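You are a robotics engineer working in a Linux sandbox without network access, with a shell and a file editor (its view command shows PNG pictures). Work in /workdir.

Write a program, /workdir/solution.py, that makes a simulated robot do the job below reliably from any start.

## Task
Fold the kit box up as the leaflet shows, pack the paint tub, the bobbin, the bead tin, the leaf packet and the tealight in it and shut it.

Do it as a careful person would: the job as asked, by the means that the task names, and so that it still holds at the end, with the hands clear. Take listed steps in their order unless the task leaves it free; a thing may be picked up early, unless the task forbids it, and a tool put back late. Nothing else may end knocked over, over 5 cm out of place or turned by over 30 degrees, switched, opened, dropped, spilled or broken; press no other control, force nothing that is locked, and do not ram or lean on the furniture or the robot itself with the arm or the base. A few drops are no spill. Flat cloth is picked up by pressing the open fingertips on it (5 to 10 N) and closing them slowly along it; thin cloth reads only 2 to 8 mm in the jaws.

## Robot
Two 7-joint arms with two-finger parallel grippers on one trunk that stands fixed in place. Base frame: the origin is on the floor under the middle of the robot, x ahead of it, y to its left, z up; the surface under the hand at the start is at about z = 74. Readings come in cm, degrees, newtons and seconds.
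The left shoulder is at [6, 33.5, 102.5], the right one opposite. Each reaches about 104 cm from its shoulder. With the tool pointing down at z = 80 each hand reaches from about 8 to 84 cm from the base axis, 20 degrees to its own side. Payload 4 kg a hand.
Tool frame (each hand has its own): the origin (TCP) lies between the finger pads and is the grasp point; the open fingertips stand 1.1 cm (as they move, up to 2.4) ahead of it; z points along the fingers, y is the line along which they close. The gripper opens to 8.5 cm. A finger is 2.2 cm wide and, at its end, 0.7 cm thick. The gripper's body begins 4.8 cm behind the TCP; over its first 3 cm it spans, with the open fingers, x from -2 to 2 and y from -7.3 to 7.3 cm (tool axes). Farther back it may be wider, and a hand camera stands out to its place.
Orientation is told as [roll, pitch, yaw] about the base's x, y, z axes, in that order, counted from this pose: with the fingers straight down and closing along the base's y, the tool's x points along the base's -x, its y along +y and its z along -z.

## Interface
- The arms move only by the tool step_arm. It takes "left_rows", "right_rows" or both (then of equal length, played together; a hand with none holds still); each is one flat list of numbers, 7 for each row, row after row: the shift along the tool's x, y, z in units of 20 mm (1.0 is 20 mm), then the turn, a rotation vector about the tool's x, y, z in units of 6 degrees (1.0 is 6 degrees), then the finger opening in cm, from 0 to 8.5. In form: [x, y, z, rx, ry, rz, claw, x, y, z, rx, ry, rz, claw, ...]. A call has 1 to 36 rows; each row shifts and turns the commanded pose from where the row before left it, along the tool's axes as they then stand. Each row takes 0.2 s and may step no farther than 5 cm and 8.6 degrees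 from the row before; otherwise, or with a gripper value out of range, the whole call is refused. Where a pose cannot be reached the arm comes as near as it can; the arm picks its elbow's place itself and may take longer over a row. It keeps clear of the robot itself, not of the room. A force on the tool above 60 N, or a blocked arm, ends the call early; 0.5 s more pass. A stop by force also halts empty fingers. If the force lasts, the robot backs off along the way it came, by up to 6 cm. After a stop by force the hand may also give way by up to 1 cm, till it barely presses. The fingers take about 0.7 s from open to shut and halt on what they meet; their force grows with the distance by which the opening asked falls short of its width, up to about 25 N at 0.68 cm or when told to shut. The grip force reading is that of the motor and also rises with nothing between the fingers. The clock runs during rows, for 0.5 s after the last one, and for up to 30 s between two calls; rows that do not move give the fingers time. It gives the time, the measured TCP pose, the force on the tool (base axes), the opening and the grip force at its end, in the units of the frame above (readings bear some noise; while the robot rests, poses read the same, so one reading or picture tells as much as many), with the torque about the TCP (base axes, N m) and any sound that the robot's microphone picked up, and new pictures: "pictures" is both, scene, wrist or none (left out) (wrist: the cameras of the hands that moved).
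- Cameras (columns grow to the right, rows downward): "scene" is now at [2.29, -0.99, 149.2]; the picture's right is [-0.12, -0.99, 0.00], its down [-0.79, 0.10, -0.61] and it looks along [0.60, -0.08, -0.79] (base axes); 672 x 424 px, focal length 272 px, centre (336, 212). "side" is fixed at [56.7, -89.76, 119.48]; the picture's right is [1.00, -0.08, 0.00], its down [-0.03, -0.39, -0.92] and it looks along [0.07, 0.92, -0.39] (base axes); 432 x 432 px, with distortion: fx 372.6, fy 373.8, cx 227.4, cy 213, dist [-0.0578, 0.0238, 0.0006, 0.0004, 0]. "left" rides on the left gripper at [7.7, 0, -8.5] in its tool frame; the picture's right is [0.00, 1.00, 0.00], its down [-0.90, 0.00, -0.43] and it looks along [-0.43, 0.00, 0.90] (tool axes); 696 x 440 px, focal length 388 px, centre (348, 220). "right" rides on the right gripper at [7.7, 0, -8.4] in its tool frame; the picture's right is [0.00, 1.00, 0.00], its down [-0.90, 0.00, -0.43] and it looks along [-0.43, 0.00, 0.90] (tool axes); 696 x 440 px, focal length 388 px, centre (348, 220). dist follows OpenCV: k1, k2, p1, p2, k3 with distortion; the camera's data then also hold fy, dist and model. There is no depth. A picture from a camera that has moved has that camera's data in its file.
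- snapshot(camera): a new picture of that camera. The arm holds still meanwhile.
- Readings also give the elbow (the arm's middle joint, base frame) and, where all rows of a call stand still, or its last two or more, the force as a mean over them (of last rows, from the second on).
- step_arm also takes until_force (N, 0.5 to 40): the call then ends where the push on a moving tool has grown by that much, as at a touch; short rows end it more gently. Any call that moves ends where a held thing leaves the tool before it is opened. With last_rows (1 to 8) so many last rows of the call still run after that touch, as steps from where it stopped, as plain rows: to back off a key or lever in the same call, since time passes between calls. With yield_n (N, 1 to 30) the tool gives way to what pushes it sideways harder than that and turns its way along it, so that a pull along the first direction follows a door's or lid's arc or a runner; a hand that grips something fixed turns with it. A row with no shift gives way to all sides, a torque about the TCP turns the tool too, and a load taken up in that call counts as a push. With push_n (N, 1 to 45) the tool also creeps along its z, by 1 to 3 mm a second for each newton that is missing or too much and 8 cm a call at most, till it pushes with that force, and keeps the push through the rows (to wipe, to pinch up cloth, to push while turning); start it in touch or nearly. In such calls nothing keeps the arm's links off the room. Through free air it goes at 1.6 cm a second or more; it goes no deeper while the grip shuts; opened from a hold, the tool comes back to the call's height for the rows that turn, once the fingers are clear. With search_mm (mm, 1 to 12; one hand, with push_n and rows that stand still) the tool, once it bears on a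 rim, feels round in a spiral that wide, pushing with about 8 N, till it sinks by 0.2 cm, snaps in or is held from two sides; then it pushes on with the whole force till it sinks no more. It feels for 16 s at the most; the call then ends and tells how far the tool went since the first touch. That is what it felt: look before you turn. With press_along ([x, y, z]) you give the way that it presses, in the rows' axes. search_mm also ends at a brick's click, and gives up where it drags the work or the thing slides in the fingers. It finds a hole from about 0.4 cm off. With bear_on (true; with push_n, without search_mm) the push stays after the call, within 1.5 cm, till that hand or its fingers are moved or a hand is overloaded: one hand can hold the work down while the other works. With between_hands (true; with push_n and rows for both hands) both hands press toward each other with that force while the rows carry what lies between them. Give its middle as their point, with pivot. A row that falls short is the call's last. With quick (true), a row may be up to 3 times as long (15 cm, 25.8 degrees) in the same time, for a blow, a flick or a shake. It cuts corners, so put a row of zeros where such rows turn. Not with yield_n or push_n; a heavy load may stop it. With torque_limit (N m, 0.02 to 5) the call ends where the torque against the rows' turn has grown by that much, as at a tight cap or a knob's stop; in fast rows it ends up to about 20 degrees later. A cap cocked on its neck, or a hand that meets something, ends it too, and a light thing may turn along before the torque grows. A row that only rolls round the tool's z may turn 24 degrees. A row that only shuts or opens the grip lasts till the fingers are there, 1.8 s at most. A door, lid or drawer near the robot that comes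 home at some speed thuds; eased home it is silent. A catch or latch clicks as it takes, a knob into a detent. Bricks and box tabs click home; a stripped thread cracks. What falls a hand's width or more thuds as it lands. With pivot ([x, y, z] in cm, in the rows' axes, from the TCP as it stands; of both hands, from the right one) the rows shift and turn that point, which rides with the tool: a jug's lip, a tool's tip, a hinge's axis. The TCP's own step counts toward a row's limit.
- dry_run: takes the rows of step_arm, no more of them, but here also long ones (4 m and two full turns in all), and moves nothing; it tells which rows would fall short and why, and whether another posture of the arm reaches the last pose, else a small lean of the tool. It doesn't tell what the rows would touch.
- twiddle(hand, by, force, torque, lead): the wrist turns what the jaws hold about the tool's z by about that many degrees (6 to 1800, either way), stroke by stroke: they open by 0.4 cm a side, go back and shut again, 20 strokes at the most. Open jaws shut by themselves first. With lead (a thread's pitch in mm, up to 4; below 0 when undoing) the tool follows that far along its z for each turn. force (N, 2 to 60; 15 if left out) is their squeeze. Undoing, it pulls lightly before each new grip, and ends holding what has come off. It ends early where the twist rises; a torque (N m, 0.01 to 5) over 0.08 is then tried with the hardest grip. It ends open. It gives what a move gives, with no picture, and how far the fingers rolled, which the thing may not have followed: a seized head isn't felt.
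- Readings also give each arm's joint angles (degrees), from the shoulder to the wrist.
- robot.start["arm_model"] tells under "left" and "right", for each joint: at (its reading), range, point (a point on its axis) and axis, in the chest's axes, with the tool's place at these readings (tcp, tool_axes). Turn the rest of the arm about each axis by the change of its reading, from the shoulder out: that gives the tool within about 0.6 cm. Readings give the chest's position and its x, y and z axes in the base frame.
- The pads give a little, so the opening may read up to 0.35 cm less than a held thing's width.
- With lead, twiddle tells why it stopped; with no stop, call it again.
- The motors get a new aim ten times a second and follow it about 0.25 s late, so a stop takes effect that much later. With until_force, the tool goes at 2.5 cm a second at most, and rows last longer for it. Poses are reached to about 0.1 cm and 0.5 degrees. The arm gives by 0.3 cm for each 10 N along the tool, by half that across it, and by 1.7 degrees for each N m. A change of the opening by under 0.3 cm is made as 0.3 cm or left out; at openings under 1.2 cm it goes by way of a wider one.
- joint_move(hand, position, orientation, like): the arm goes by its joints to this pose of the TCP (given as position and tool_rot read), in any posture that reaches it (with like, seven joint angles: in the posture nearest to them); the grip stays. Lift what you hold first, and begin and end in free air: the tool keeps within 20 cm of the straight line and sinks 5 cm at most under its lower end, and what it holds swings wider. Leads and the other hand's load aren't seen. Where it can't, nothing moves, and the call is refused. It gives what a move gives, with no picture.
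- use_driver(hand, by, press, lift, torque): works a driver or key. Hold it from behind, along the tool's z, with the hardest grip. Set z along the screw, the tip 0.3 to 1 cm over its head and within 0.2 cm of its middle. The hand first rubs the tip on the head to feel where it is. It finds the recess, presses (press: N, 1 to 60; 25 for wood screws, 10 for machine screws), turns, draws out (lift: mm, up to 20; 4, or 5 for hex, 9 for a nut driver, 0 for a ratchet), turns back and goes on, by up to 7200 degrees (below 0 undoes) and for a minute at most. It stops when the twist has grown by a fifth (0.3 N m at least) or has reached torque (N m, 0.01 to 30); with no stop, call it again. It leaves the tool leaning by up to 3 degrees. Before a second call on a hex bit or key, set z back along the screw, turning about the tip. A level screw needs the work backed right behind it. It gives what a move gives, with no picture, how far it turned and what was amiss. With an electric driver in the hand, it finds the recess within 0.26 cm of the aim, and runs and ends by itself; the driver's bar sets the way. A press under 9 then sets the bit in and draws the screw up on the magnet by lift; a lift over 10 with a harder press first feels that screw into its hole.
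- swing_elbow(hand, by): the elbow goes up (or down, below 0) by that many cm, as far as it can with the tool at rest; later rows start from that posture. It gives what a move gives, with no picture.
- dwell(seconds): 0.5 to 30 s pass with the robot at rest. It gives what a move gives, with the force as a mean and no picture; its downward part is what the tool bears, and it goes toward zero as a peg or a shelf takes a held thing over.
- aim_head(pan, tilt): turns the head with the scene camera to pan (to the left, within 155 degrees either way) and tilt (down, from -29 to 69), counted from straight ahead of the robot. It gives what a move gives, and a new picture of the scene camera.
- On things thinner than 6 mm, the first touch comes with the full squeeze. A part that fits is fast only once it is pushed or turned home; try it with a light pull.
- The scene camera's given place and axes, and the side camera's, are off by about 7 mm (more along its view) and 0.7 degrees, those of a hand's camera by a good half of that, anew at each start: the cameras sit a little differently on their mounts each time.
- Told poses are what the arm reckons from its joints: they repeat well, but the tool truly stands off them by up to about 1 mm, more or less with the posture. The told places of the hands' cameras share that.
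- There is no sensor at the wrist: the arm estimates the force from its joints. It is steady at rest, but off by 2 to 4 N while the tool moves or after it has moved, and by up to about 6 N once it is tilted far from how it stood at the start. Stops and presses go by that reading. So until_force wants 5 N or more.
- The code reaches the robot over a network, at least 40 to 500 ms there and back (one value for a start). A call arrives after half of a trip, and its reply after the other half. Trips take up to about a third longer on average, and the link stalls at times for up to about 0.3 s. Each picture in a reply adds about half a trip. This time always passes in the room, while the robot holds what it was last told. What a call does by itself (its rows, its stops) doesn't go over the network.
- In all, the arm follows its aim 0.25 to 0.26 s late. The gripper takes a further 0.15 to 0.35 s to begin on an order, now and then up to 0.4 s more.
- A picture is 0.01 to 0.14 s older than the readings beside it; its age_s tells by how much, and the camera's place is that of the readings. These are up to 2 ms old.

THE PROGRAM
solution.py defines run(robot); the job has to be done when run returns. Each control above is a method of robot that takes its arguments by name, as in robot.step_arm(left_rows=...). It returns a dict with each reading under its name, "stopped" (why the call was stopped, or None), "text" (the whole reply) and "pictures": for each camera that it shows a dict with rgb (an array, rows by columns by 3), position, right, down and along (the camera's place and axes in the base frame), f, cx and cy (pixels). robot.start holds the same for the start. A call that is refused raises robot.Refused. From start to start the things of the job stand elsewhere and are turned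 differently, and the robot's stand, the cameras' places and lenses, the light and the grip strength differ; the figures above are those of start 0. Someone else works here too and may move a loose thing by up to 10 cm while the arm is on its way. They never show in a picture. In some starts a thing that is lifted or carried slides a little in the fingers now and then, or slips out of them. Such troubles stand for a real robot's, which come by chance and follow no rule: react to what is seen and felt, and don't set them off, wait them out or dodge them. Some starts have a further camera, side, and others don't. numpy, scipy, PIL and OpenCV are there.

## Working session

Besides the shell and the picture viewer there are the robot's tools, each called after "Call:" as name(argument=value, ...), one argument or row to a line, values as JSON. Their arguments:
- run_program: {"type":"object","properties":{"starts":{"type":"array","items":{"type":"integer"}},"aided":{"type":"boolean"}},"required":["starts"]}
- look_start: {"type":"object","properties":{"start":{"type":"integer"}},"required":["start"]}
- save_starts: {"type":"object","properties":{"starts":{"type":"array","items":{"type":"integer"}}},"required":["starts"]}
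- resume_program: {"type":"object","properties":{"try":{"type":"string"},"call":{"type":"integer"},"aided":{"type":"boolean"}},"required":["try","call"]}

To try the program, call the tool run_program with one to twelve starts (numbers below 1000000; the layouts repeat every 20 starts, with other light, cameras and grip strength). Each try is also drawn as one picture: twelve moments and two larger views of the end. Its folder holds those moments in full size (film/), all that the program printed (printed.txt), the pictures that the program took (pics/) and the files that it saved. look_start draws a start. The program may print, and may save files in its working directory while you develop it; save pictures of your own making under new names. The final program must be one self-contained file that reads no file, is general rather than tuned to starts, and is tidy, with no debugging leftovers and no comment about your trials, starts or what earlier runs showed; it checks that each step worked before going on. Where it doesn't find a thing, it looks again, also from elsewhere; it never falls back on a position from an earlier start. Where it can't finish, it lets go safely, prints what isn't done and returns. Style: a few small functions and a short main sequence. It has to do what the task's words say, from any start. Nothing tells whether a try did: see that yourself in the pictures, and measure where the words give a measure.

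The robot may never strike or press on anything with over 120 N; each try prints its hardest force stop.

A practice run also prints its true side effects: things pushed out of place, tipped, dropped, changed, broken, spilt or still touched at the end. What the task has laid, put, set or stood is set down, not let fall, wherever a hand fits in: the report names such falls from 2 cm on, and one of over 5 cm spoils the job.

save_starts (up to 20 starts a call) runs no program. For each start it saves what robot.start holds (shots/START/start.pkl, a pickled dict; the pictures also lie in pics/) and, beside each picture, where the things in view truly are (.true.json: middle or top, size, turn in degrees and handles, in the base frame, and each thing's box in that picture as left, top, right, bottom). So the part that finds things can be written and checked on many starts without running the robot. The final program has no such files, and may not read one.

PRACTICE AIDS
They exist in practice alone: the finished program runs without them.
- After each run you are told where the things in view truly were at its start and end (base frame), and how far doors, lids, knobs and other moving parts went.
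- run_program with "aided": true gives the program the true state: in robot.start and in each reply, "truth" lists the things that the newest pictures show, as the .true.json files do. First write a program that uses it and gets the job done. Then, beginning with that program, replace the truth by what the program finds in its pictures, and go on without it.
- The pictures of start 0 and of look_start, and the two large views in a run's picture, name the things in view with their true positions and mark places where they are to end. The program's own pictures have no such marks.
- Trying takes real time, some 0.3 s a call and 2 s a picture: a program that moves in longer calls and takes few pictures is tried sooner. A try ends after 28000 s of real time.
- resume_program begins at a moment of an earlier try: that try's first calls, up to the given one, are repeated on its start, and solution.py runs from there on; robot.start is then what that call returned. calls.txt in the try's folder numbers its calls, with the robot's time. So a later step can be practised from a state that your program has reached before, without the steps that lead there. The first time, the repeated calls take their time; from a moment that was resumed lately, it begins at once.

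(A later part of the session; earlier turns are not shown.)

View /workdir/v/a.png

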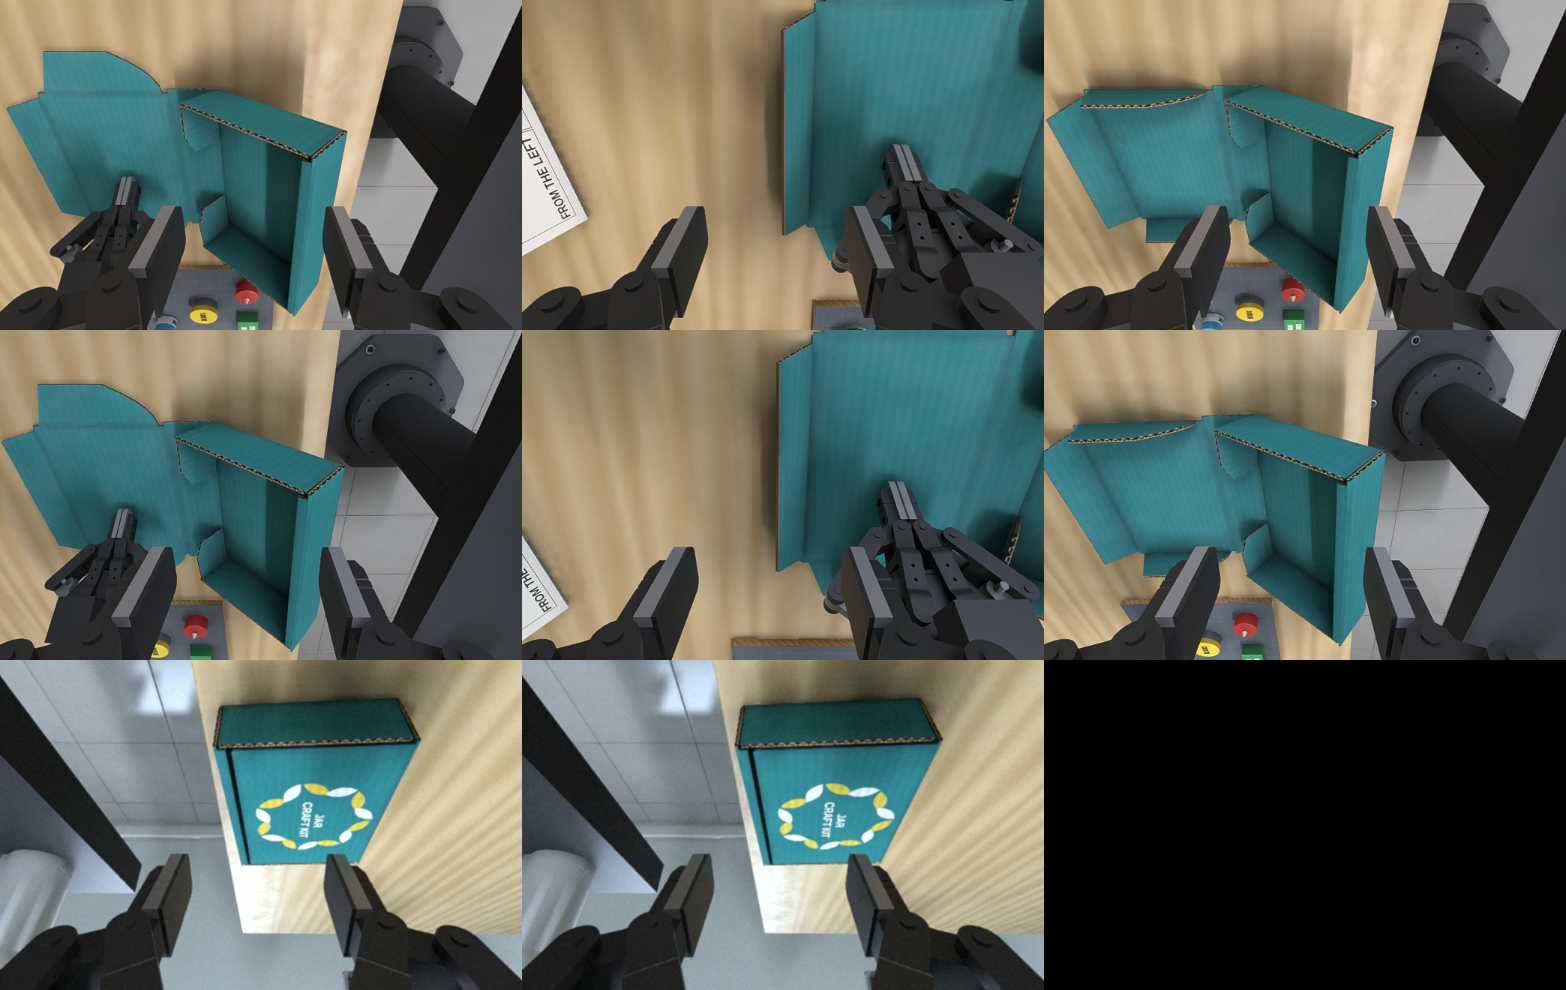

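```bash
cd /workdir && wc -l sol.py && sed -n 1,330p sol.py
```

```text
968 sol.py
"""Fold the kit box as its leaflet shows, pack the five goods in it and shut it.

Lengths are in cm and angles in degrees. Poses are given in the box's frame: the origin lies on the table under
the middle of the box's floor, x points to the lid, y to the left and z up.
"""
import re
from collections import namedtuple
from contextlib import contextmanager
from functools import partial

import cv2
import numpy as np
from scipy.optimize import least_squares
from scipy.spatial.transform import Rotation

# The robot
DOWN = np.diag([-1.0, 1.0, -1.0])
LEFT_SHOULDER = np.array([6.0, 33.5, 102.5])
POSTURE = [-55.0, 40.0, -90.0, 90.0, 40.0, 88.0, 145.0]     # elbow out, and the wrist free to turn a long way
WRIST_REACH = (27.0, 72.0)
FINGER = 1.1                # half of a finger's width
CAMERA_DOUBT = {"scene": [0.7, 0.7, 1.2, 0.7, 0.7, 0.7], "left": [0.4] * 6, "right": [0.4] * 6}

# The box
CARD = 0.25
BOARD = 0.9                 # thickness of the board under the goods
WALL = 5.1                  # height of the finished walls
FLOOR_X, FLOOR_Y = 7.15, 9.65
EAR_X = 6.85
LID_WORK_X = 41.0           # with the box this near, the far end of its lid is in reach
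PACKING_X = 45.5            # with the box this near, a finger gets behind the open lid

# Rims of the card's left half, each from front to back, and their height
RIMS = {
    "front": ([[(-17.4, 0.0), (-17.4, 3.2)], [(-17.2, 8.9), (-12.8, 9.3)]], CARD),
    "side": ([[(-12.55, 10.2), (-12.55, 13.3), (-10.7, 14.3), (-7.0, 14.3)], [(-6.7, 14.5), (6.7, 14.5)],
              [(7.0, 14.3), (10.7, 14.3), (12.55, 13.3), (12.55, 10.6)]], CARD),
    "wing": ([[(13.6, 10.7), (15.2, 12.05), (17.15, 13.2), (23.2, 13.2), (24.6, 9.5)]], CARD),
    "flap": ([[(25.5, 8.6), (29.4, 7.5), (29.4, 0.0)]], CARD),
    "tray foot": ([[(-7.28, 0.0), (-7.28, 9.0)]], 0.0),
    "tray top": ([[(-5.5, 9.53), (5.5, 9.53)]], 4.97),
}

# size: across the grip and along it; grip: height of the fingertips; place: x, y and the hand's yaw in the box;
# hue: range of its telling colour, none for white; purity: least saturation or whiteness; band: the colour's height
Good = namedtuple("Good", "name size height grip place hue purity band")
GOODS = [
    Good("paint tub", (3.6, 3.6), 3.0, 1.4, (-1.3, 6.2, 90), (195, 220), 130, 2.5),
    Good("bobbin", (4.0, 4.0), 2.4, 0.9, (3.3, -2.7, 180), None, 180, 2.3),
    Good("bead tin", (4.6, 4.6), 2.2, 0.8, (3.0, 3.7, 180), (41, 65), 150, 1.8),
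    Good("leaf packet", (3.6, 5.6), 2.0, 0.6, (-1.9, 0.0, 180), (105, 165), 80, 1.0),
    Good("tealight", (3.8, 3.8), 1.9, 0.6, (-0.7, -6.1, 90), (348, 372), 130, 0.9),
]
Spot = namedtuple("Spot", "x y z yaw")


class Trouble(Exception):
    """A step did not work."""


# ---------------------------------------------------------------- geometry

def unit(angle):
    return np.array([np.cos(np.radians(angle)), np.sin(np.radians(angle))])


def turn(x=0.0, y=0.0, z=0.0):
    return Rotation.from_rotvec([x, y, z], degrees=True).as_matrix()


def tool_axes(yaw, lean_x=0.0, lean_y=0.0):
    """Fingers down and turned by yaw, then the hand's body leant towards +x and +y."""
    return turn(-lean_y, lean_x) @ turn(z=yaw) @ DOWN


def tool_angles(axes, near_yaw):
    """The inverse of tool_axes."""
    up = -axes[:, 2]
    slope = max(np.hypot(*up[:2]), 1e-9)
    lean = np.degrees(np.arctan2(slope, up[2])) * up[:2] / slope
    rest = tool_axes(0, *lean).T @ axes
    yaw = np.degrees(np.arctan2(rest[0, 1], rest[0, 0]))
    return near_yaw + (yaw - near_yaw + 180) % 360 - 180, *lean


def tip_length(gap):
    """How far the fingertips stand ahead of the TCP."""
    return np.sqrt(5.749 ** 2 - (gap / 2 - 0.55) ** 2) - 3.3


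def pose(x, y, z, yaw, lean_x=0.0, lean_y=0.0, gap=0.0, touch=(0.0, 0.0)):
    """The pose that puts the fingertips' point `touch` (tool x and y) at x, y, z."""
    tip = np.array([x, y, z]) - tool_axes(yaw, lean_x, lean_y)[:, :2] @ touch
    return np.array([*tip, yaw, lean_x, lean_y, gap])


def shifted(goal, x=0.0, y=0.0, z=0.0):
    return goal + [x, y, z, 0, 0, 0, 0]


def about_back_crease(points, tilt):
    crease = np.array([FLOOR_X, 0, CARD / 2])
    return crease + (points - crease) @ turn(y=tilt).T


class Box:
    """Where the box lies in the base frame."""

    def __init__(self, x, y, yaw, table):
        self.x, self.y, self.yaw, self.table = x, y, yaw, table
        self.origin, self.axes = np.array([x, y, table]), turn(z=yaw)

    def world(self, points):
        return self.origin + np.asarray(points) @ self.axes.T

    def local(self, points):
        return (np.asarray(points) - self.origin) @ self.axes


# ---------------------------------------------------------------- hands

class Hand:
    """One arm. It keeps the commanded pose, since rows count from there."""

    def __init__(self, cell, name, side):
        self.cell, self.name, self.side = cell, name, side
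        self.yaw, self.gap = 0.0, min(float(self.read("grip_width")), 8.5)
        self.sync()

    def read(self, what):
        return np.array(self.cell.reading[f"{self.name}_{what}"])

    def force(self):
        return self.read("contact_force") @ self.cell.box.axes

    def sync(self):
        self.tcp = self.read("position")
        self.axes = Rotation.from_euler("xyz", self.read("tool_rot"), degrees=True).as_matrix() @ DOWN

    def aim(self, gap=None):
        """The commanded pose."""
        box, gap = self.cell.box, self.gap if gap is None else gap
        tip = box.local(self.tcp + self.axes[:, 2] * tip_length(gap))
        return np.array([*tip, *tool_angles(box.axes.T @ self.axes, self.yaw), gap])

    def lag(self):
        """How far the hand stays behind its aim."""
        return (self.tcp - self.read("position")) @ self.cell.box.axes

    def row(self, goal):
        axes = self.cell.box.axes @ tool_axes(*goal[3:6])
        tcp = self.cell.box.world(goal[:3]) - axes[:, 2] * tip_length(goal[6])
        shift = (tcp - self.tcp) @ self.axes / 2
        twist = Rotation.from_matrix(self.axes.T @ axes).as_rotvec(degrees=True) / 6
        self.tcp, self.axes, self.yaw, self.gap = tcp, axes, goal[3], goal[6]
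        return [float(value) for value in (*shift, *twist, goal[6])]

    def move(self, *goals, step=3.0, twist=7.5, **options):
        """Go through the poses. Returns False where until_force ended the move."""
        path, rows = [], []
        for goal in goals:
            start = self.aim(goal[6])
            way = goal - start
            count = max(np.linalg.norm(way[:3]) / step, (abs(way[3]) + np.hypot(*way[4:6])) / twist, 0.5)
            for between in np.linspace(start, goal, int(np.ceil(count - 1e-6)) + 1)[1:]:
                path.append(between)
                rows.append(self.row(between))
        for first in range(0, len(rows), 36):
            reply = self.cell.call("step_arm", **{self.name + "_rows": sum(rows[first:first + 36], [])}, **options)
            stop = reply["stopped"] or ""
            if stop or "out of reach" in reply["text"]:
                self.yaw = path[first][3] + (path[min(first + 35, len(path) - 1)][3] - path[first][3]) / 2
                self.cell.left.sync()
                self.cell.right.sync()
                if "left the tool" in stop:
                    done = first + int(re.search(r"row (\d+)", stop).group(1))
                    return self.move(*path[done - 1:], **options)
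                if "changed by" in stop:
                    return False
                raise Trouble(f"the {self.name} hand could not move on: {stop or 'out of reach'}")
        if np.linalg.norm(self.force()) < 3.5:
            self.tcp = self.read("position")
        return True

    def touch(self, goal, force=5, step=0.2):
        """Go towards a pose till something is met, and tell whether it was."""
        return not self.move(goal, step=step, until_force=force)

    def grip(self, gap):
        self.move(self.aim(gap))

    def reach(self, goal, height):
        """Go to a pose by way of the given height."""
        start = self.aim()
        self.move(shifted(start, z=max(height - start[2], 0)), shifted(goal, z=max(height - goal[2], 0)), goal)

    def press(self, goal, force):
        """Bear down on a point till release."""
        inward = LEFT_SHOULDER[:2] * [1, self.side] - self.tcp[:2]
        ease = 0.011 * force * inward / np.linalg.norm(inward) @ self.cell.box.axes[:2, :2]
        rows = [shifted(goal, *(share * ease)) for share in (0, 0, 0, 0, 0.5, 1, 1)]
        self.move(*rows, push_n=force, bear_on=True, press_along=list(-self.axes[2]))
        self.sync()

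    def release(self):
        self.move(shifted(self.aim(), z=6))
        self.sync()

    def park(self, x=0.0, yaw=None, height=12.0):
        self.reach(pose(x, 19 * self.side, height, self.yaw if yaw is None else yaw, 0, 10 * self.side), height)


# ---------------------------------------------------------------- eyes

def rim_marks(rims):
    """Points along the rims, as (name, side) pairs name them, and the way out of the card at each."""
    points, normals = [], []
    for name, side in rims:
        lines, z = RIMS[name]
        for line in map(np.array, lines):
            for a, b in zip(line, line[1:]):
                length = np.linalg.norm(b - a)
                for x, y in np.linspace(a, b, int(length / 0.5) + 2)[1:-1]:
                    points.append((x, y * side, z))
                    normals.append(((a[1] - b[1]) / length, (b[0] - a[0]) / length * side, 0))
    return np.array(points), np.array(normals)


def both(*names):
    return {(name, side) for name in names for side in (1, -1)}


class View:
    """A picture and the place of its camera, set right by the camera's mounting error."""

    def __init__(self, name, picture, error):
        self.name, self.picture = name, picture
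        self.rgb = np.ascontiguousarray(picture["rgb"], np.uint8)
        red, _, blue = np.moveaxis(self.rgb.astype(np.float32), 2, 0)
        self.teal = np.clip(0.5 + 2.5 * (blue - red - 4) / (blue + red + 20), 0, 1)
        self.centre = np.array([picture["cx"], picture["cy"]]) - 0.5
        self.correct(error)

    def correct(self, error):
        axes = np.column_stack([self.picture[key] for key in ("right", "down", "along")])
        self.position, self.axes = self.picture["position"] + axes @ error[:3], axes @ turn(*error[3:])

    def project(self, points):
        ahead = (points - self.position) @ self.axes
        return self.centre + self.picture["f"] * ahead[..., :2] / np.maximum(ahead[..., 2:], 1e-3)

    def on_plane(self, pixels, z):
        rays = np.insert((pixels - self.centre) / self.picture["f"], 2, 1, axis=-1) @ self.axes.T
        return self.position + rays * ((z - self.position[2]) / rays[..., 2])[..., None]

    def sample(self, image, points, outside=np.nan):
        """The image's values at a two-dimensional array of points."""
        pixels = np.clip(self.project(points), -1e4, 1e4).astype(np.float32)
        return cv2.remap(image, pixels, None, cv2.INTER_LINEAR, borderValue=outside)

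    def find_rims(self, box, points, normals, span):
        """Pixels where the card ends within span of the marks, and which marks they belong to."""
        steps = np.linspace(-span - 0.6, span + 0.6, int((span + 0.6) * 40) + 1)
        teal = self.sample(self.teal, box.world(points[:, None] + steps[:, None] * normals[:, None]))
        ends = (teal[:, :-1] >= 0.5) & (teal[:, 1:] < 0.5) & (abs(steps[:-1]) <= span)
        best = np.where(ends, abs(steps[:-1]), np.inf).argmin(1)
        before, after = (teal[np.arange(len(best)), np.clip(best + k, 0, len(steps) - 1)] for k in (0, 1))
        clear = np.array([row[max(k - 12, 0):k + 1].max() - row[k:k + 12].min() for row, k in zip(teal, best)])
        good = ends.any(1) & (clear > 0.7)
        offset = steps[best[good]] + 0.05 * (before[good] - 0.5) / (before[good] - after[good])
        return self.project(box.world(points[good] + offset[:, None] * normals[good])), good


class Cell:
    """The robot, and what it knows of the box and of its cameras."""

    def __init__(self, robot):
        self.robot, self.reading = robot, robot.start
        self.box = Box(0.0, 0.0, 0.0, 74.0)
        self.rims = both("front", "side", "wing", "flap")
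        self.errors = {name: np.zeros(6) for name in CAMERA_DOUBT}
        self.clicks = 0
        self.left, self.right = Hand(self, "left", 1), Hand(self, "right", -1)

    def call(self, control, **arguments):
        self.reading = getattr(self.robot, control)(**arguments)
        self.clicks += "".join(re.findall(r"heard:.*", self.reading["text"])).count("click")
        return self.reading

    def look(self, *cameras):
        return [View(name, self.robot.snapshot(camera=name)["pictures"][name], self.errors[name])
                for name in cameras]

    def search(self, views):
        """Place the box roughly, within 12 cm of where it was thought to be."""
        points, normals = rim_marks(self.rims)
        shifts = np.mgrid[-12:13, -12:13, 0:1].reshape(3, -1).T[:, None]
        best = []
        for yaw in range(-32, 33, 4):
            box = Box(self.box.x, self.box.y, yaw, self.box.table)
            inner, outer = box.world(points - normals) + shifts, box.world(points + normals) + shifts
            score = sum(np.nansum(v.sample(v.teal, inner) - v.sample(v.teal, outer), axis=1) for v in views)
            best.append((score.max(), *(box.origin + shifts[score.argmax(), 0])[:2], yaw))
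        self.box = Box(*max(best)[1:], self.box.table)

    def fit(self, views, spans, calibrate=False):
        """Fit the box, and on request the cameras too, to the rims seen. Tells how well it is pinned down."""
        points, normals = rim_marks(self.rims)
        names = list(CAMERA_DOUBT) if calibrate else []

        def adopt(values):
            self.box = Box(*values[:3], self.box.table)
            self.errors.update(zip(names, values[3:].reshape(-1, 6)))
            for view in views:
                view.correct(self.errors[view.name])

        def misfit(values):
            adopt(values)
            gaps = [((self.box.local(view.on_plane(pixels, self.box.table + points[good, 2])) - points[good])
                     * normals[good]).sum(1) for view, (pixels, good) in zip(views, found)]
            doubts = [0.1 * self.errors[name] / CAMERA_DOUBT[name] for name in names]
            return np.concatenate([*gaps, *doubts, 0.05 * (values[:3] - start[:3])])

        for span in spans:
            found = [view.find_rims(self.box, points, normals, span) for view in views]
            start = np.concatenate([[self.box.x, self.box.y, self.box.yaw], *(self.errors[n] for n in names)])
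            gaps = misfit(least_squares(misfit, start, loss="cauchy", f_scale=span / 5).x)
        ways = np.concatenate([normals[good] for _, good in found])
        return (ways[abs(gaps[:len(ways)]) < 0.2, :2] ** 2).sum(0).min()
```

```bash
cd /workdir && sed -n 330,700p sol.py
```

```text
    def track(self):
        """Look where the box is now, and tell whether it was seen."""
        before = self.box
        views = self.look("scene", "left", "right")
        if self.fit(views, (1.0, 0.4)) < 20:
            self.box = before
            self.search(views)
            if self.fit(views, (1.5, 0.8, 0.4)) < 10:
                self.box = before
        return self.box is not before

    def locate(self):
        """Track the box; where it is not seen, look again with both hands elsewhere."""
        for x in (None, 16, 0, -10):
            for hand in (self.left, self.right) if x is not None else ():
                hand.park(x, 270 * hand.side, 18)
            if self.track():
                return
        raise Trouble("the box is not to be seen")

    def edge_angle(self, hand, edge, low, high):
        """The angle at which a hand's camera shows a panel's brown cut edge; low, where it shows none.

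        edge(angle, inset) gives a line of points on the panel, that far in from its edge.
        """
        angles = np.arange(low, high)
        lines = [np.array([edge(angle, inset) for angle in angles]) for inset in (0.8, 0)]
        for _ in range(2):
            view, = self.look(hand.name)
            face, cut = (view.sample(view.teal, self.box.world(points)) for points in lines)
            contrast = np.nan_to_num(face - cut).mean(1)
            if contrast.max() > 0.55:
                return angles[contrast.argmax()]
            self.track()
        return low


def find_blank(cell):
    """Find the flat box with the head camera."""
    for pan in (0, -40, 40):
        cell.call("aim_head", pan=pan, tilt=57)
        view, = cell.look("scene")
        count, _, stats, centres = cv2.connectedComponentsWithStats((view.teal > 0.9).astype(np.uint8))
        for label in np.argsort(-stats[1:, cv2.CC_STAT_AREA])[:2] + 1:
            x, y, _ = view.on_plane(centres[label], cell.box.table)
            cell.box = Box(x - 4, y, 0, cell.box.table)
            cell.search([view])
            if cell.fit([view], (2.0, 1.0)) > 15:
                return
    raise Trouble("the flat box is not to be seen")


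def survey(cell):
    """Find the box, feel the table's height, and learn from views all round how the cameras sit."""
    for hand in (cell.left, cell.right):
        cell.call("joint_move", hand=hand.name, position=[45, 38 * hand.side, 100], orientation=[0, 0, 0],
                  like=POSTURE)
        hand.sync()
        hand.grip(0)
    find_blank(cell)
    cell.call("aim_head", pan=float(np.degrees(np.arctan2(cell.box.y + 5, cell.box.x))), tilt=58)
    views = cell.look("scene")
    cell.right.reach(pose(0, -2, 2.5, 0), 16)
    if not cell.right.touch(pose(0, -2, -2, 0)):
        raise Trouble("no table was felt under the box")
    cell.box = Box(cell.box.x, cell.box.y, cell.box.yaw, cell.box.table + cell.right.aim()[2] - CARD)
    for hand in (cell.right, cell.left):
        for yaw, x, z in ((0, -2, 10), (90, 0, 18), (180, 0, 10), (270, 4, 18)):
            hand.reach(pose(x, 6 * hand.side, z, yaw * hand.side, -5, 17 * hand.side), 10)
            views += cell.look(hand.name)
        hand.park()
    cell.fit(views, (2.5, 1.2, 0.6, 0.4), calibrate=True)


# ---------------------------------------------------------------- folding

@contextmanager
def held_down(cell, hand, goal, force):
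    """Hold the box to the table with one finger."""
    for _ in range(3):
        cell.locate()
        before = cell.box.origin
        hand.reach(shifted(goal, z=1), max(goal[2] + 4, 9))
        hand.press(shifted(goal, z=0.8), force)
        cell.track()
        if np.linalg.norm(cell.box.origin - before) < 1 and hand.force()[2] > force / 2:
            break
        hand.release()
    else:
        raise Trouble("the box could not be held down")
    yield
    hand.release()
    hand.park(goal[0])


class Panel:
    """A flat panel, worked with the side of the fingers at one point of its crease."""

    def __init__(self, name, crease, outward, length, yaw, lean_x=0.0):
        self.name, self.crease, self.outward = name, np.array(crease, float), np.array(outward, float)
        self.length, self.yaw, self.lean_x = length, yaw, lean_x
        self.table = 0.0

    def pose(self, out, up, lean=0.0, gap=0.0):
        face = -FINGER * round(tool_axes(self.yaw)[:2, 0] @ self.outward)
        lower_finger = -gap / 2 * np.sign(round(tool_axes(self.yaw, self.lean_x)[2, 1], 3))
        lean_x, lean_y = lean * self.outward + (self.lean_x, 0)
        x, y = self.crease + out * self.outward
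        return pose(x, y, self.table + up, self.yaw, lean_x, lean_y, gap, (face, lower_finger))

    def pushing(self, angle):
        """The pose in which the fingers hold the panel at this angle."""
        (cos, sin), under = unit(angle), 0.85
        if angle < 90:
            r = self.length - np.interp(angle, [40, 80], [0.4, 0])
            return self.pose(r * cos + CARD / 2 * sin, max(0.25, CARD / 2 + r * sin - under))
        r = self.length - under
        lean = np.interp(angle, [90, 130], [0, 15])
        return self.pose(r * cos + CARD / 2 * sin, CARD / 2 + r * sin - CARD / 2 * cos, lean)

    def edge(self, angle, inset):
        out, up = (self.length - inset) * unit(angle)
        return [(*(self.crease + out * self.outward + along * self.outward[::-1]), CARD / 2 + up)
                for along in np.linspace(-2.3, 2.3, 30)]

    def angle(self, hand):
        """Look from above how far the panel stands up."""
        x, y = self.crease + self.outward * (2.5, 1)
        hand.reach(pose(x, y, 12, 270 * hand.side, self.lean_x, gap=6), 12)
        return hand.cell.edge_angle(hand, self.edge, 0, 130)


def pry(hand, panel, extra=0.0):
    """Drag a panel's free edge up by friction, so that it stays ajar. Parted fingers grip it better."""
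    length, at = panel.length, partial(panel.pose, gap=2.0)
    for bite in (0.9, 1.2, 1.5):
        panel.table = 0.0
        hand.reach(at(length + 0.7, 0.7), 8)
        if not hand.touch(at(length + 0.7, -0.6)):
            raise Trouble(f"no table was felt beside the {panel.name}")
        panel.table = (hand.aim() - at(length, 0))[2]
        met = hand.touch(at(length - 1.0, 0), force=7)
        miss = (hand.aim() - at(length, 0))[:2] @ panel.outward
        if met and abs(miss) < 0.6:
            arc = [(length - bite) * unit(a) + (miss, extra * min(a / 20, 1)) for a in (0, *np.linspace(0, 50, 15))]
            hand.move(*(at(*point) for point in arc), step=0.5)
            lifted = hand.force()[:2] @ panel.outward > 4.5
            out, up = length * unit(50)
            hand.move(at(out + 1, up + extra + 0.5), at(length + 0.6, up - 0.5), step=1.5)
            if lifted:
                return
        hand.reach(at(length + 0.7, 10), 10)
        hand.cell.track()
    raise Trouble(f"the {panel.name} would not come off the table")


def fold(hand, panel, bend, least):
    """Pry a panel up and bend it well past the least angle at which it is to rest, since it springs back."""
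    angle = 0
    for bend in (bend, bend + 2, bend + 4):
        if angle < 12:
            pry(hand, panel)
        else:
            hand.reach(panel.pose(panel.length + 0.6, 3), 8)
        hand.move(panel.pose(panel.length + 0.6, 0.25), step=1.5)
        hand.move(*(panel.pushing(a) for a in (15, *np.linspace(15, bend, int(bend / 5)))), step=0.5)
        for _ in range(3):
            hand.move(*[shifted(panel.pushing(bend), *np.clip(hand.lag(), -1, 1))] * 3, step=0.3)
        back = [panel.pushing(a) for a in np.linspace(bend, 90, 7)]
        hand.move(*back, panel.pose(2.5, panel.length), panel.pose(2.5, panel.length + 3), step=1)
        angle = panel.angle(hand)
        if angle >= least:
            return
    raise Trouble(f"the {panel.name} would not stay up")


def side_panel(hand):
    return Panel(f"{hand.name} side", (0, FLOOR_Y * hand.side), (0, hand.side), 4.85, 270 * hand.side)


def floor_hold(cell, hand):
    return held_down(cell, hand, pose(0, 5 * hand.side, CARD, 270 * hand.side, 0, 22 * hand.side), 28)


def fold_sides(cell):
    for hand, holder in ((cell.right, cell.left), (cell.left, cell.right)):
        with floor_hold(cell, holder):
            fold(hand, side_panel(hand), 149, 78)
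            cell.rims -= {("side", hand.side)}
            hand.park()


def fold_ear(hand, end):
    """Swing the front (-1) or back (1) ear far inwards, so that it comes to rest square to its side.

    The hand turns along and pushes low down, or the side would tip in and the ear catch in the floor's crease.
    """
    def pushing(angle, z):
        cos, sin = unit(angle)
        x, y = EAR_X + 4.2 * cos + CARD / 2 * sin, FLOOR_Y + 0.4 - 4.2 * sin + CARD / 2 * cos
        yaw = 180 + end * (90 - max(angle, -20))
        return pose(x * end, y * hand.side, z, yaw * hand.side, min(-8 * end, 0), 10 * hand.side,
                    touch=(-FINGER * end, 0))

    hand.reach(pushing(-50, 1.7), 8)
    swing = [pushing(angle, np.interp(angle, [20, 100], [1.7, 2.6])) for angle in np.linspace(-50, 166, 32)]
    if hand.move(*swing, step=1, until_force=10):
        hand.move(*swing[-1:] * 6, *(pushing(angle, 3) for angle in np.linspace(166, 70, 7)), step=2)


def ear_edge(side, end, side_angle, angle, inset):
    points = []
    for x, inward in np.outer(np.linspace(1.5, 3.8, 30), unit(angle)):
        out, up = (4.65 - inset) * unit(side_angle) + inward * unit(side_angle + 90)
        points.append(((EAR_X + x) * end, (FLOOR_Y + out) * side, CARD / 2 + up))
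    return points


def fold_ear_pair(hand):
    """Fold both ears of one side in, and push that side upright again."""
    side, ends = side_panel(hand), (-1, 1)
    for _ in range(3):
        for end in ends:
            fold_ear(hand, end)
        hand.reach(side.pose(2.8, 4), 8)
        hand.move(*[side.pose(0.05, 4)] * 3, side.pose(1.5, 4), step=0.5)
        side_angle = side.angle(hand)
        ends = [end for end in (-1, 1)
                if hand.cell.edge_angle(hand, partial(ear_edge, hand.side, end, side_angle), -40, 140) < 81]
        if not ends:
            return
    raise Trouble(f"the {hand.name} ears would not stay in")


def fold_ears(cell):
    for hand, holder in ((cell.left, cell.right), (cell.right, cell.left)):
        with floor_hold(cell, holder):
            fold_ear_pair(hand)
            hand.park()


FRONT_Y = 4.5               # where the left hand works on the front wall


def inner_wall_point(wall, bend, r):
    """x and z on the inner wall's back, r from its crease, with the front wall up and the rest bent on."""
    point = 4.85 * unit(wall) + 0.75 * unit(wall + 0.75 * bend) + r * unit(wall + bend)
    out, up = point + CARD / 2 * unit(wall + bend - 90)
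    return -FLOOR_X - out, CARD / 2 + up


def raise_front(cell):
    """Stand the front wall up and start the two creases at its top."""
    hand = cell.left

    def finger(x, z):
        return pose(x, FRONT_Y, z, 0, touch=(-FINGER, 0))

    def at_edge(wall, bend):
        x, z = inner_wall_point(wall, bend, 4.65)
        return finger(x + 0.4, z - np.interp(wall, [35, 55], [1.2, 1.6]))

    def at_back(wall, bend, r):
        return finger(*inner_wall_point(wall, bend, r))

    pry(hand, Panel("front wall", (-12, FRONT_Y), (-1, 0), 5.7, 0), extra=0.5)
    cell.rims -= both("front")
    hand.park(-12)
    cell.track()
    hand.reach(finger(-18.7, 0.3), 8)
    hand.move(finger(-17, 0.3), step=0.5)
    hand.move(*(at_edge(*state) for state in ((2, 20), (5, 27), (9, 33), (14, 38))),
              *(at_edge(wall, 40) for wall in range(20, 61, 5)),
              *(at_back(wall, 40, 2.9) for wall in range(65, 96, 5)), step=1)
    hand.move(*(at_back(92, bend, np.interp(bend, [40, 70], [2.9, 3.6])) for bend in range(45, 76, 5)),
              *[at_back(92, 75, 3.6)] * 10, step=0.5)
    hand.move(at_back(92, 40, 3.4), at_back(70, 35, 3.4), at_back(40, 20, 3.4), finger(-17, 11), step=1.5)


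def roll_inner_wall(cell):
    """Roll the inner wall down with one finger, while the other backs the front wall."""
    hand, r = cell.left, 4.0
    wide = r + 1.5

    def far_finger(x, z, gap=wide, thickness=0.7):
        return pose(x, FRONT_Y, z, 90, gap=gap, touch=(0, -gap / 2 - thickness))

    def hanging(angle):
        cos, sin = unit(angle)
        x = -6.42 + r * sin + CARD / 2 * cos
        z = np.interp(angle, [50, 90], [4.75, 5.1]) - r * cos + CARD / 2 * sin
        return far_finger(x, z, x + np.interp(angle, [40, 70], [7.35, 7.95]), 0)

    hand.park(-12)
    cell.track()
    hand.reach(far_finger(-15, 11), 11)
    hand.move(far_finger(-14, 7.5))
    hand.move(*(far_finger(*inner_wall_point(wall, 35, 2.9)) for wall in range(45, 96, 5)),
              *(far_finger(*inner_wall_point(92, bend, np.interp(bend, [40, 85], [2.9, r + 0.6])))
                for bend in range(40, 86, 5)), step=1)
    hand.move(*map(hanging, range(88, 19, -4)), step=0.5)


def lock_front(cell):
    """Pinch and rock the two walls together, then press on their top till the tabs click into the floor."""
    hand, clicks = cell.left, cell.clicks

    def pinching(lean, width, gap=0.0):
        return pose(-7.3, FRONT_Y, 1.2, 90, -lean, gap=gap, touch=(0, width / 2))

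    for _ in range(3):
        hand.move(*[pinching(0, 2.0)] * 3)
        for rock in range(6):
            for lean in (6, -3):
                hand.move(*[pinching(lean, hand.read("grip_width"))] * 2, twist=1.5)
            if rock > 1 and hand.read("grip_width") < 1.1:
                break
        hand.grip(3)
        hand.reach(pose(-6.3, FRONT_Y, 9, 90, gap=3), 9)
        hand.grip(0)
        hand.move(pose(-6.3, FRONT_Y, WALL + 0.9, 90))
        hand.press(pose(-6.3, FRONT_Y, WALL + 0.7, 90), 18)
        hand.release()
        if cell.clicks > clicks:
            return
        hand.grip(6)
        hand.move(pose(-5.5, FRONT_Y, 9, 90, gap=6))
        hand.move(pose(-5.5, FRONT_Y, 1.2, 90, gap=6), step=0.5, until_force=12)
        hand.move(pinching(0, 3.0, 3.0), step=0.5)
    raise Trouble("the inner wall's tabs did not click")


def fold_front(cell):
    cell.left.park(-12, 0)
    with held_down(cell, cell.right, pose(4, 2, CARD, -180, 15, -22), 28):
        raise_front(cell)
        roll_inner_wall(cell)
        lock_front(cell)
        cell.left.park(8, 270)
    cell.rims |= both("tray foot", "tray top")


def pinch_front(hand, goal):
    """Take the front wall between the fingers, coming along the tool's axis."""
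    away = -8 * tool_axes(*goal[3:6])[:, 2]
    wide = goal + [0, 0, 0, 0, 0, 0, 6]
    hand.reach(shifted(wide, *away), 12)
    hand.move(wide, step=1.5)
    hand.move(goal, goal)
    hand.grip(0)
    if not 0.6 < hand.read("grip_width") < 1.4:
        raise Trouble("the front wall is not between the fingers")


def slide_box(cell, goal, x):
    """Slide the pinched box to this distance from the robot, square to it, and let it go."""
    hand = cell.left
    cell.box = Box(x, cell.box.y, 0, cell.box.table)
    hand.move(goal, step=1, twist=2)
    hand.grip(4)
    hand.move(shifted(hand.aim(), *(-8 * tool_axes(*goal[3:6])[:, 2])), step=2)


def tray_tilt(cell):
    """Look how far the tray is tipped up over its back crease."""
    def edge(tilt, inset):
        return about_back_crease(np.linspace((-5, -9.53, 4.97 - inset), (5, -9.53, 4.97 - inset), 40), tilt)

    cell.right.reach(pose(3, -11, 20, -270, 0, -10, gap=6), 20)
    return cell.edge_angle(cell.right, edge, 0, 90)
```

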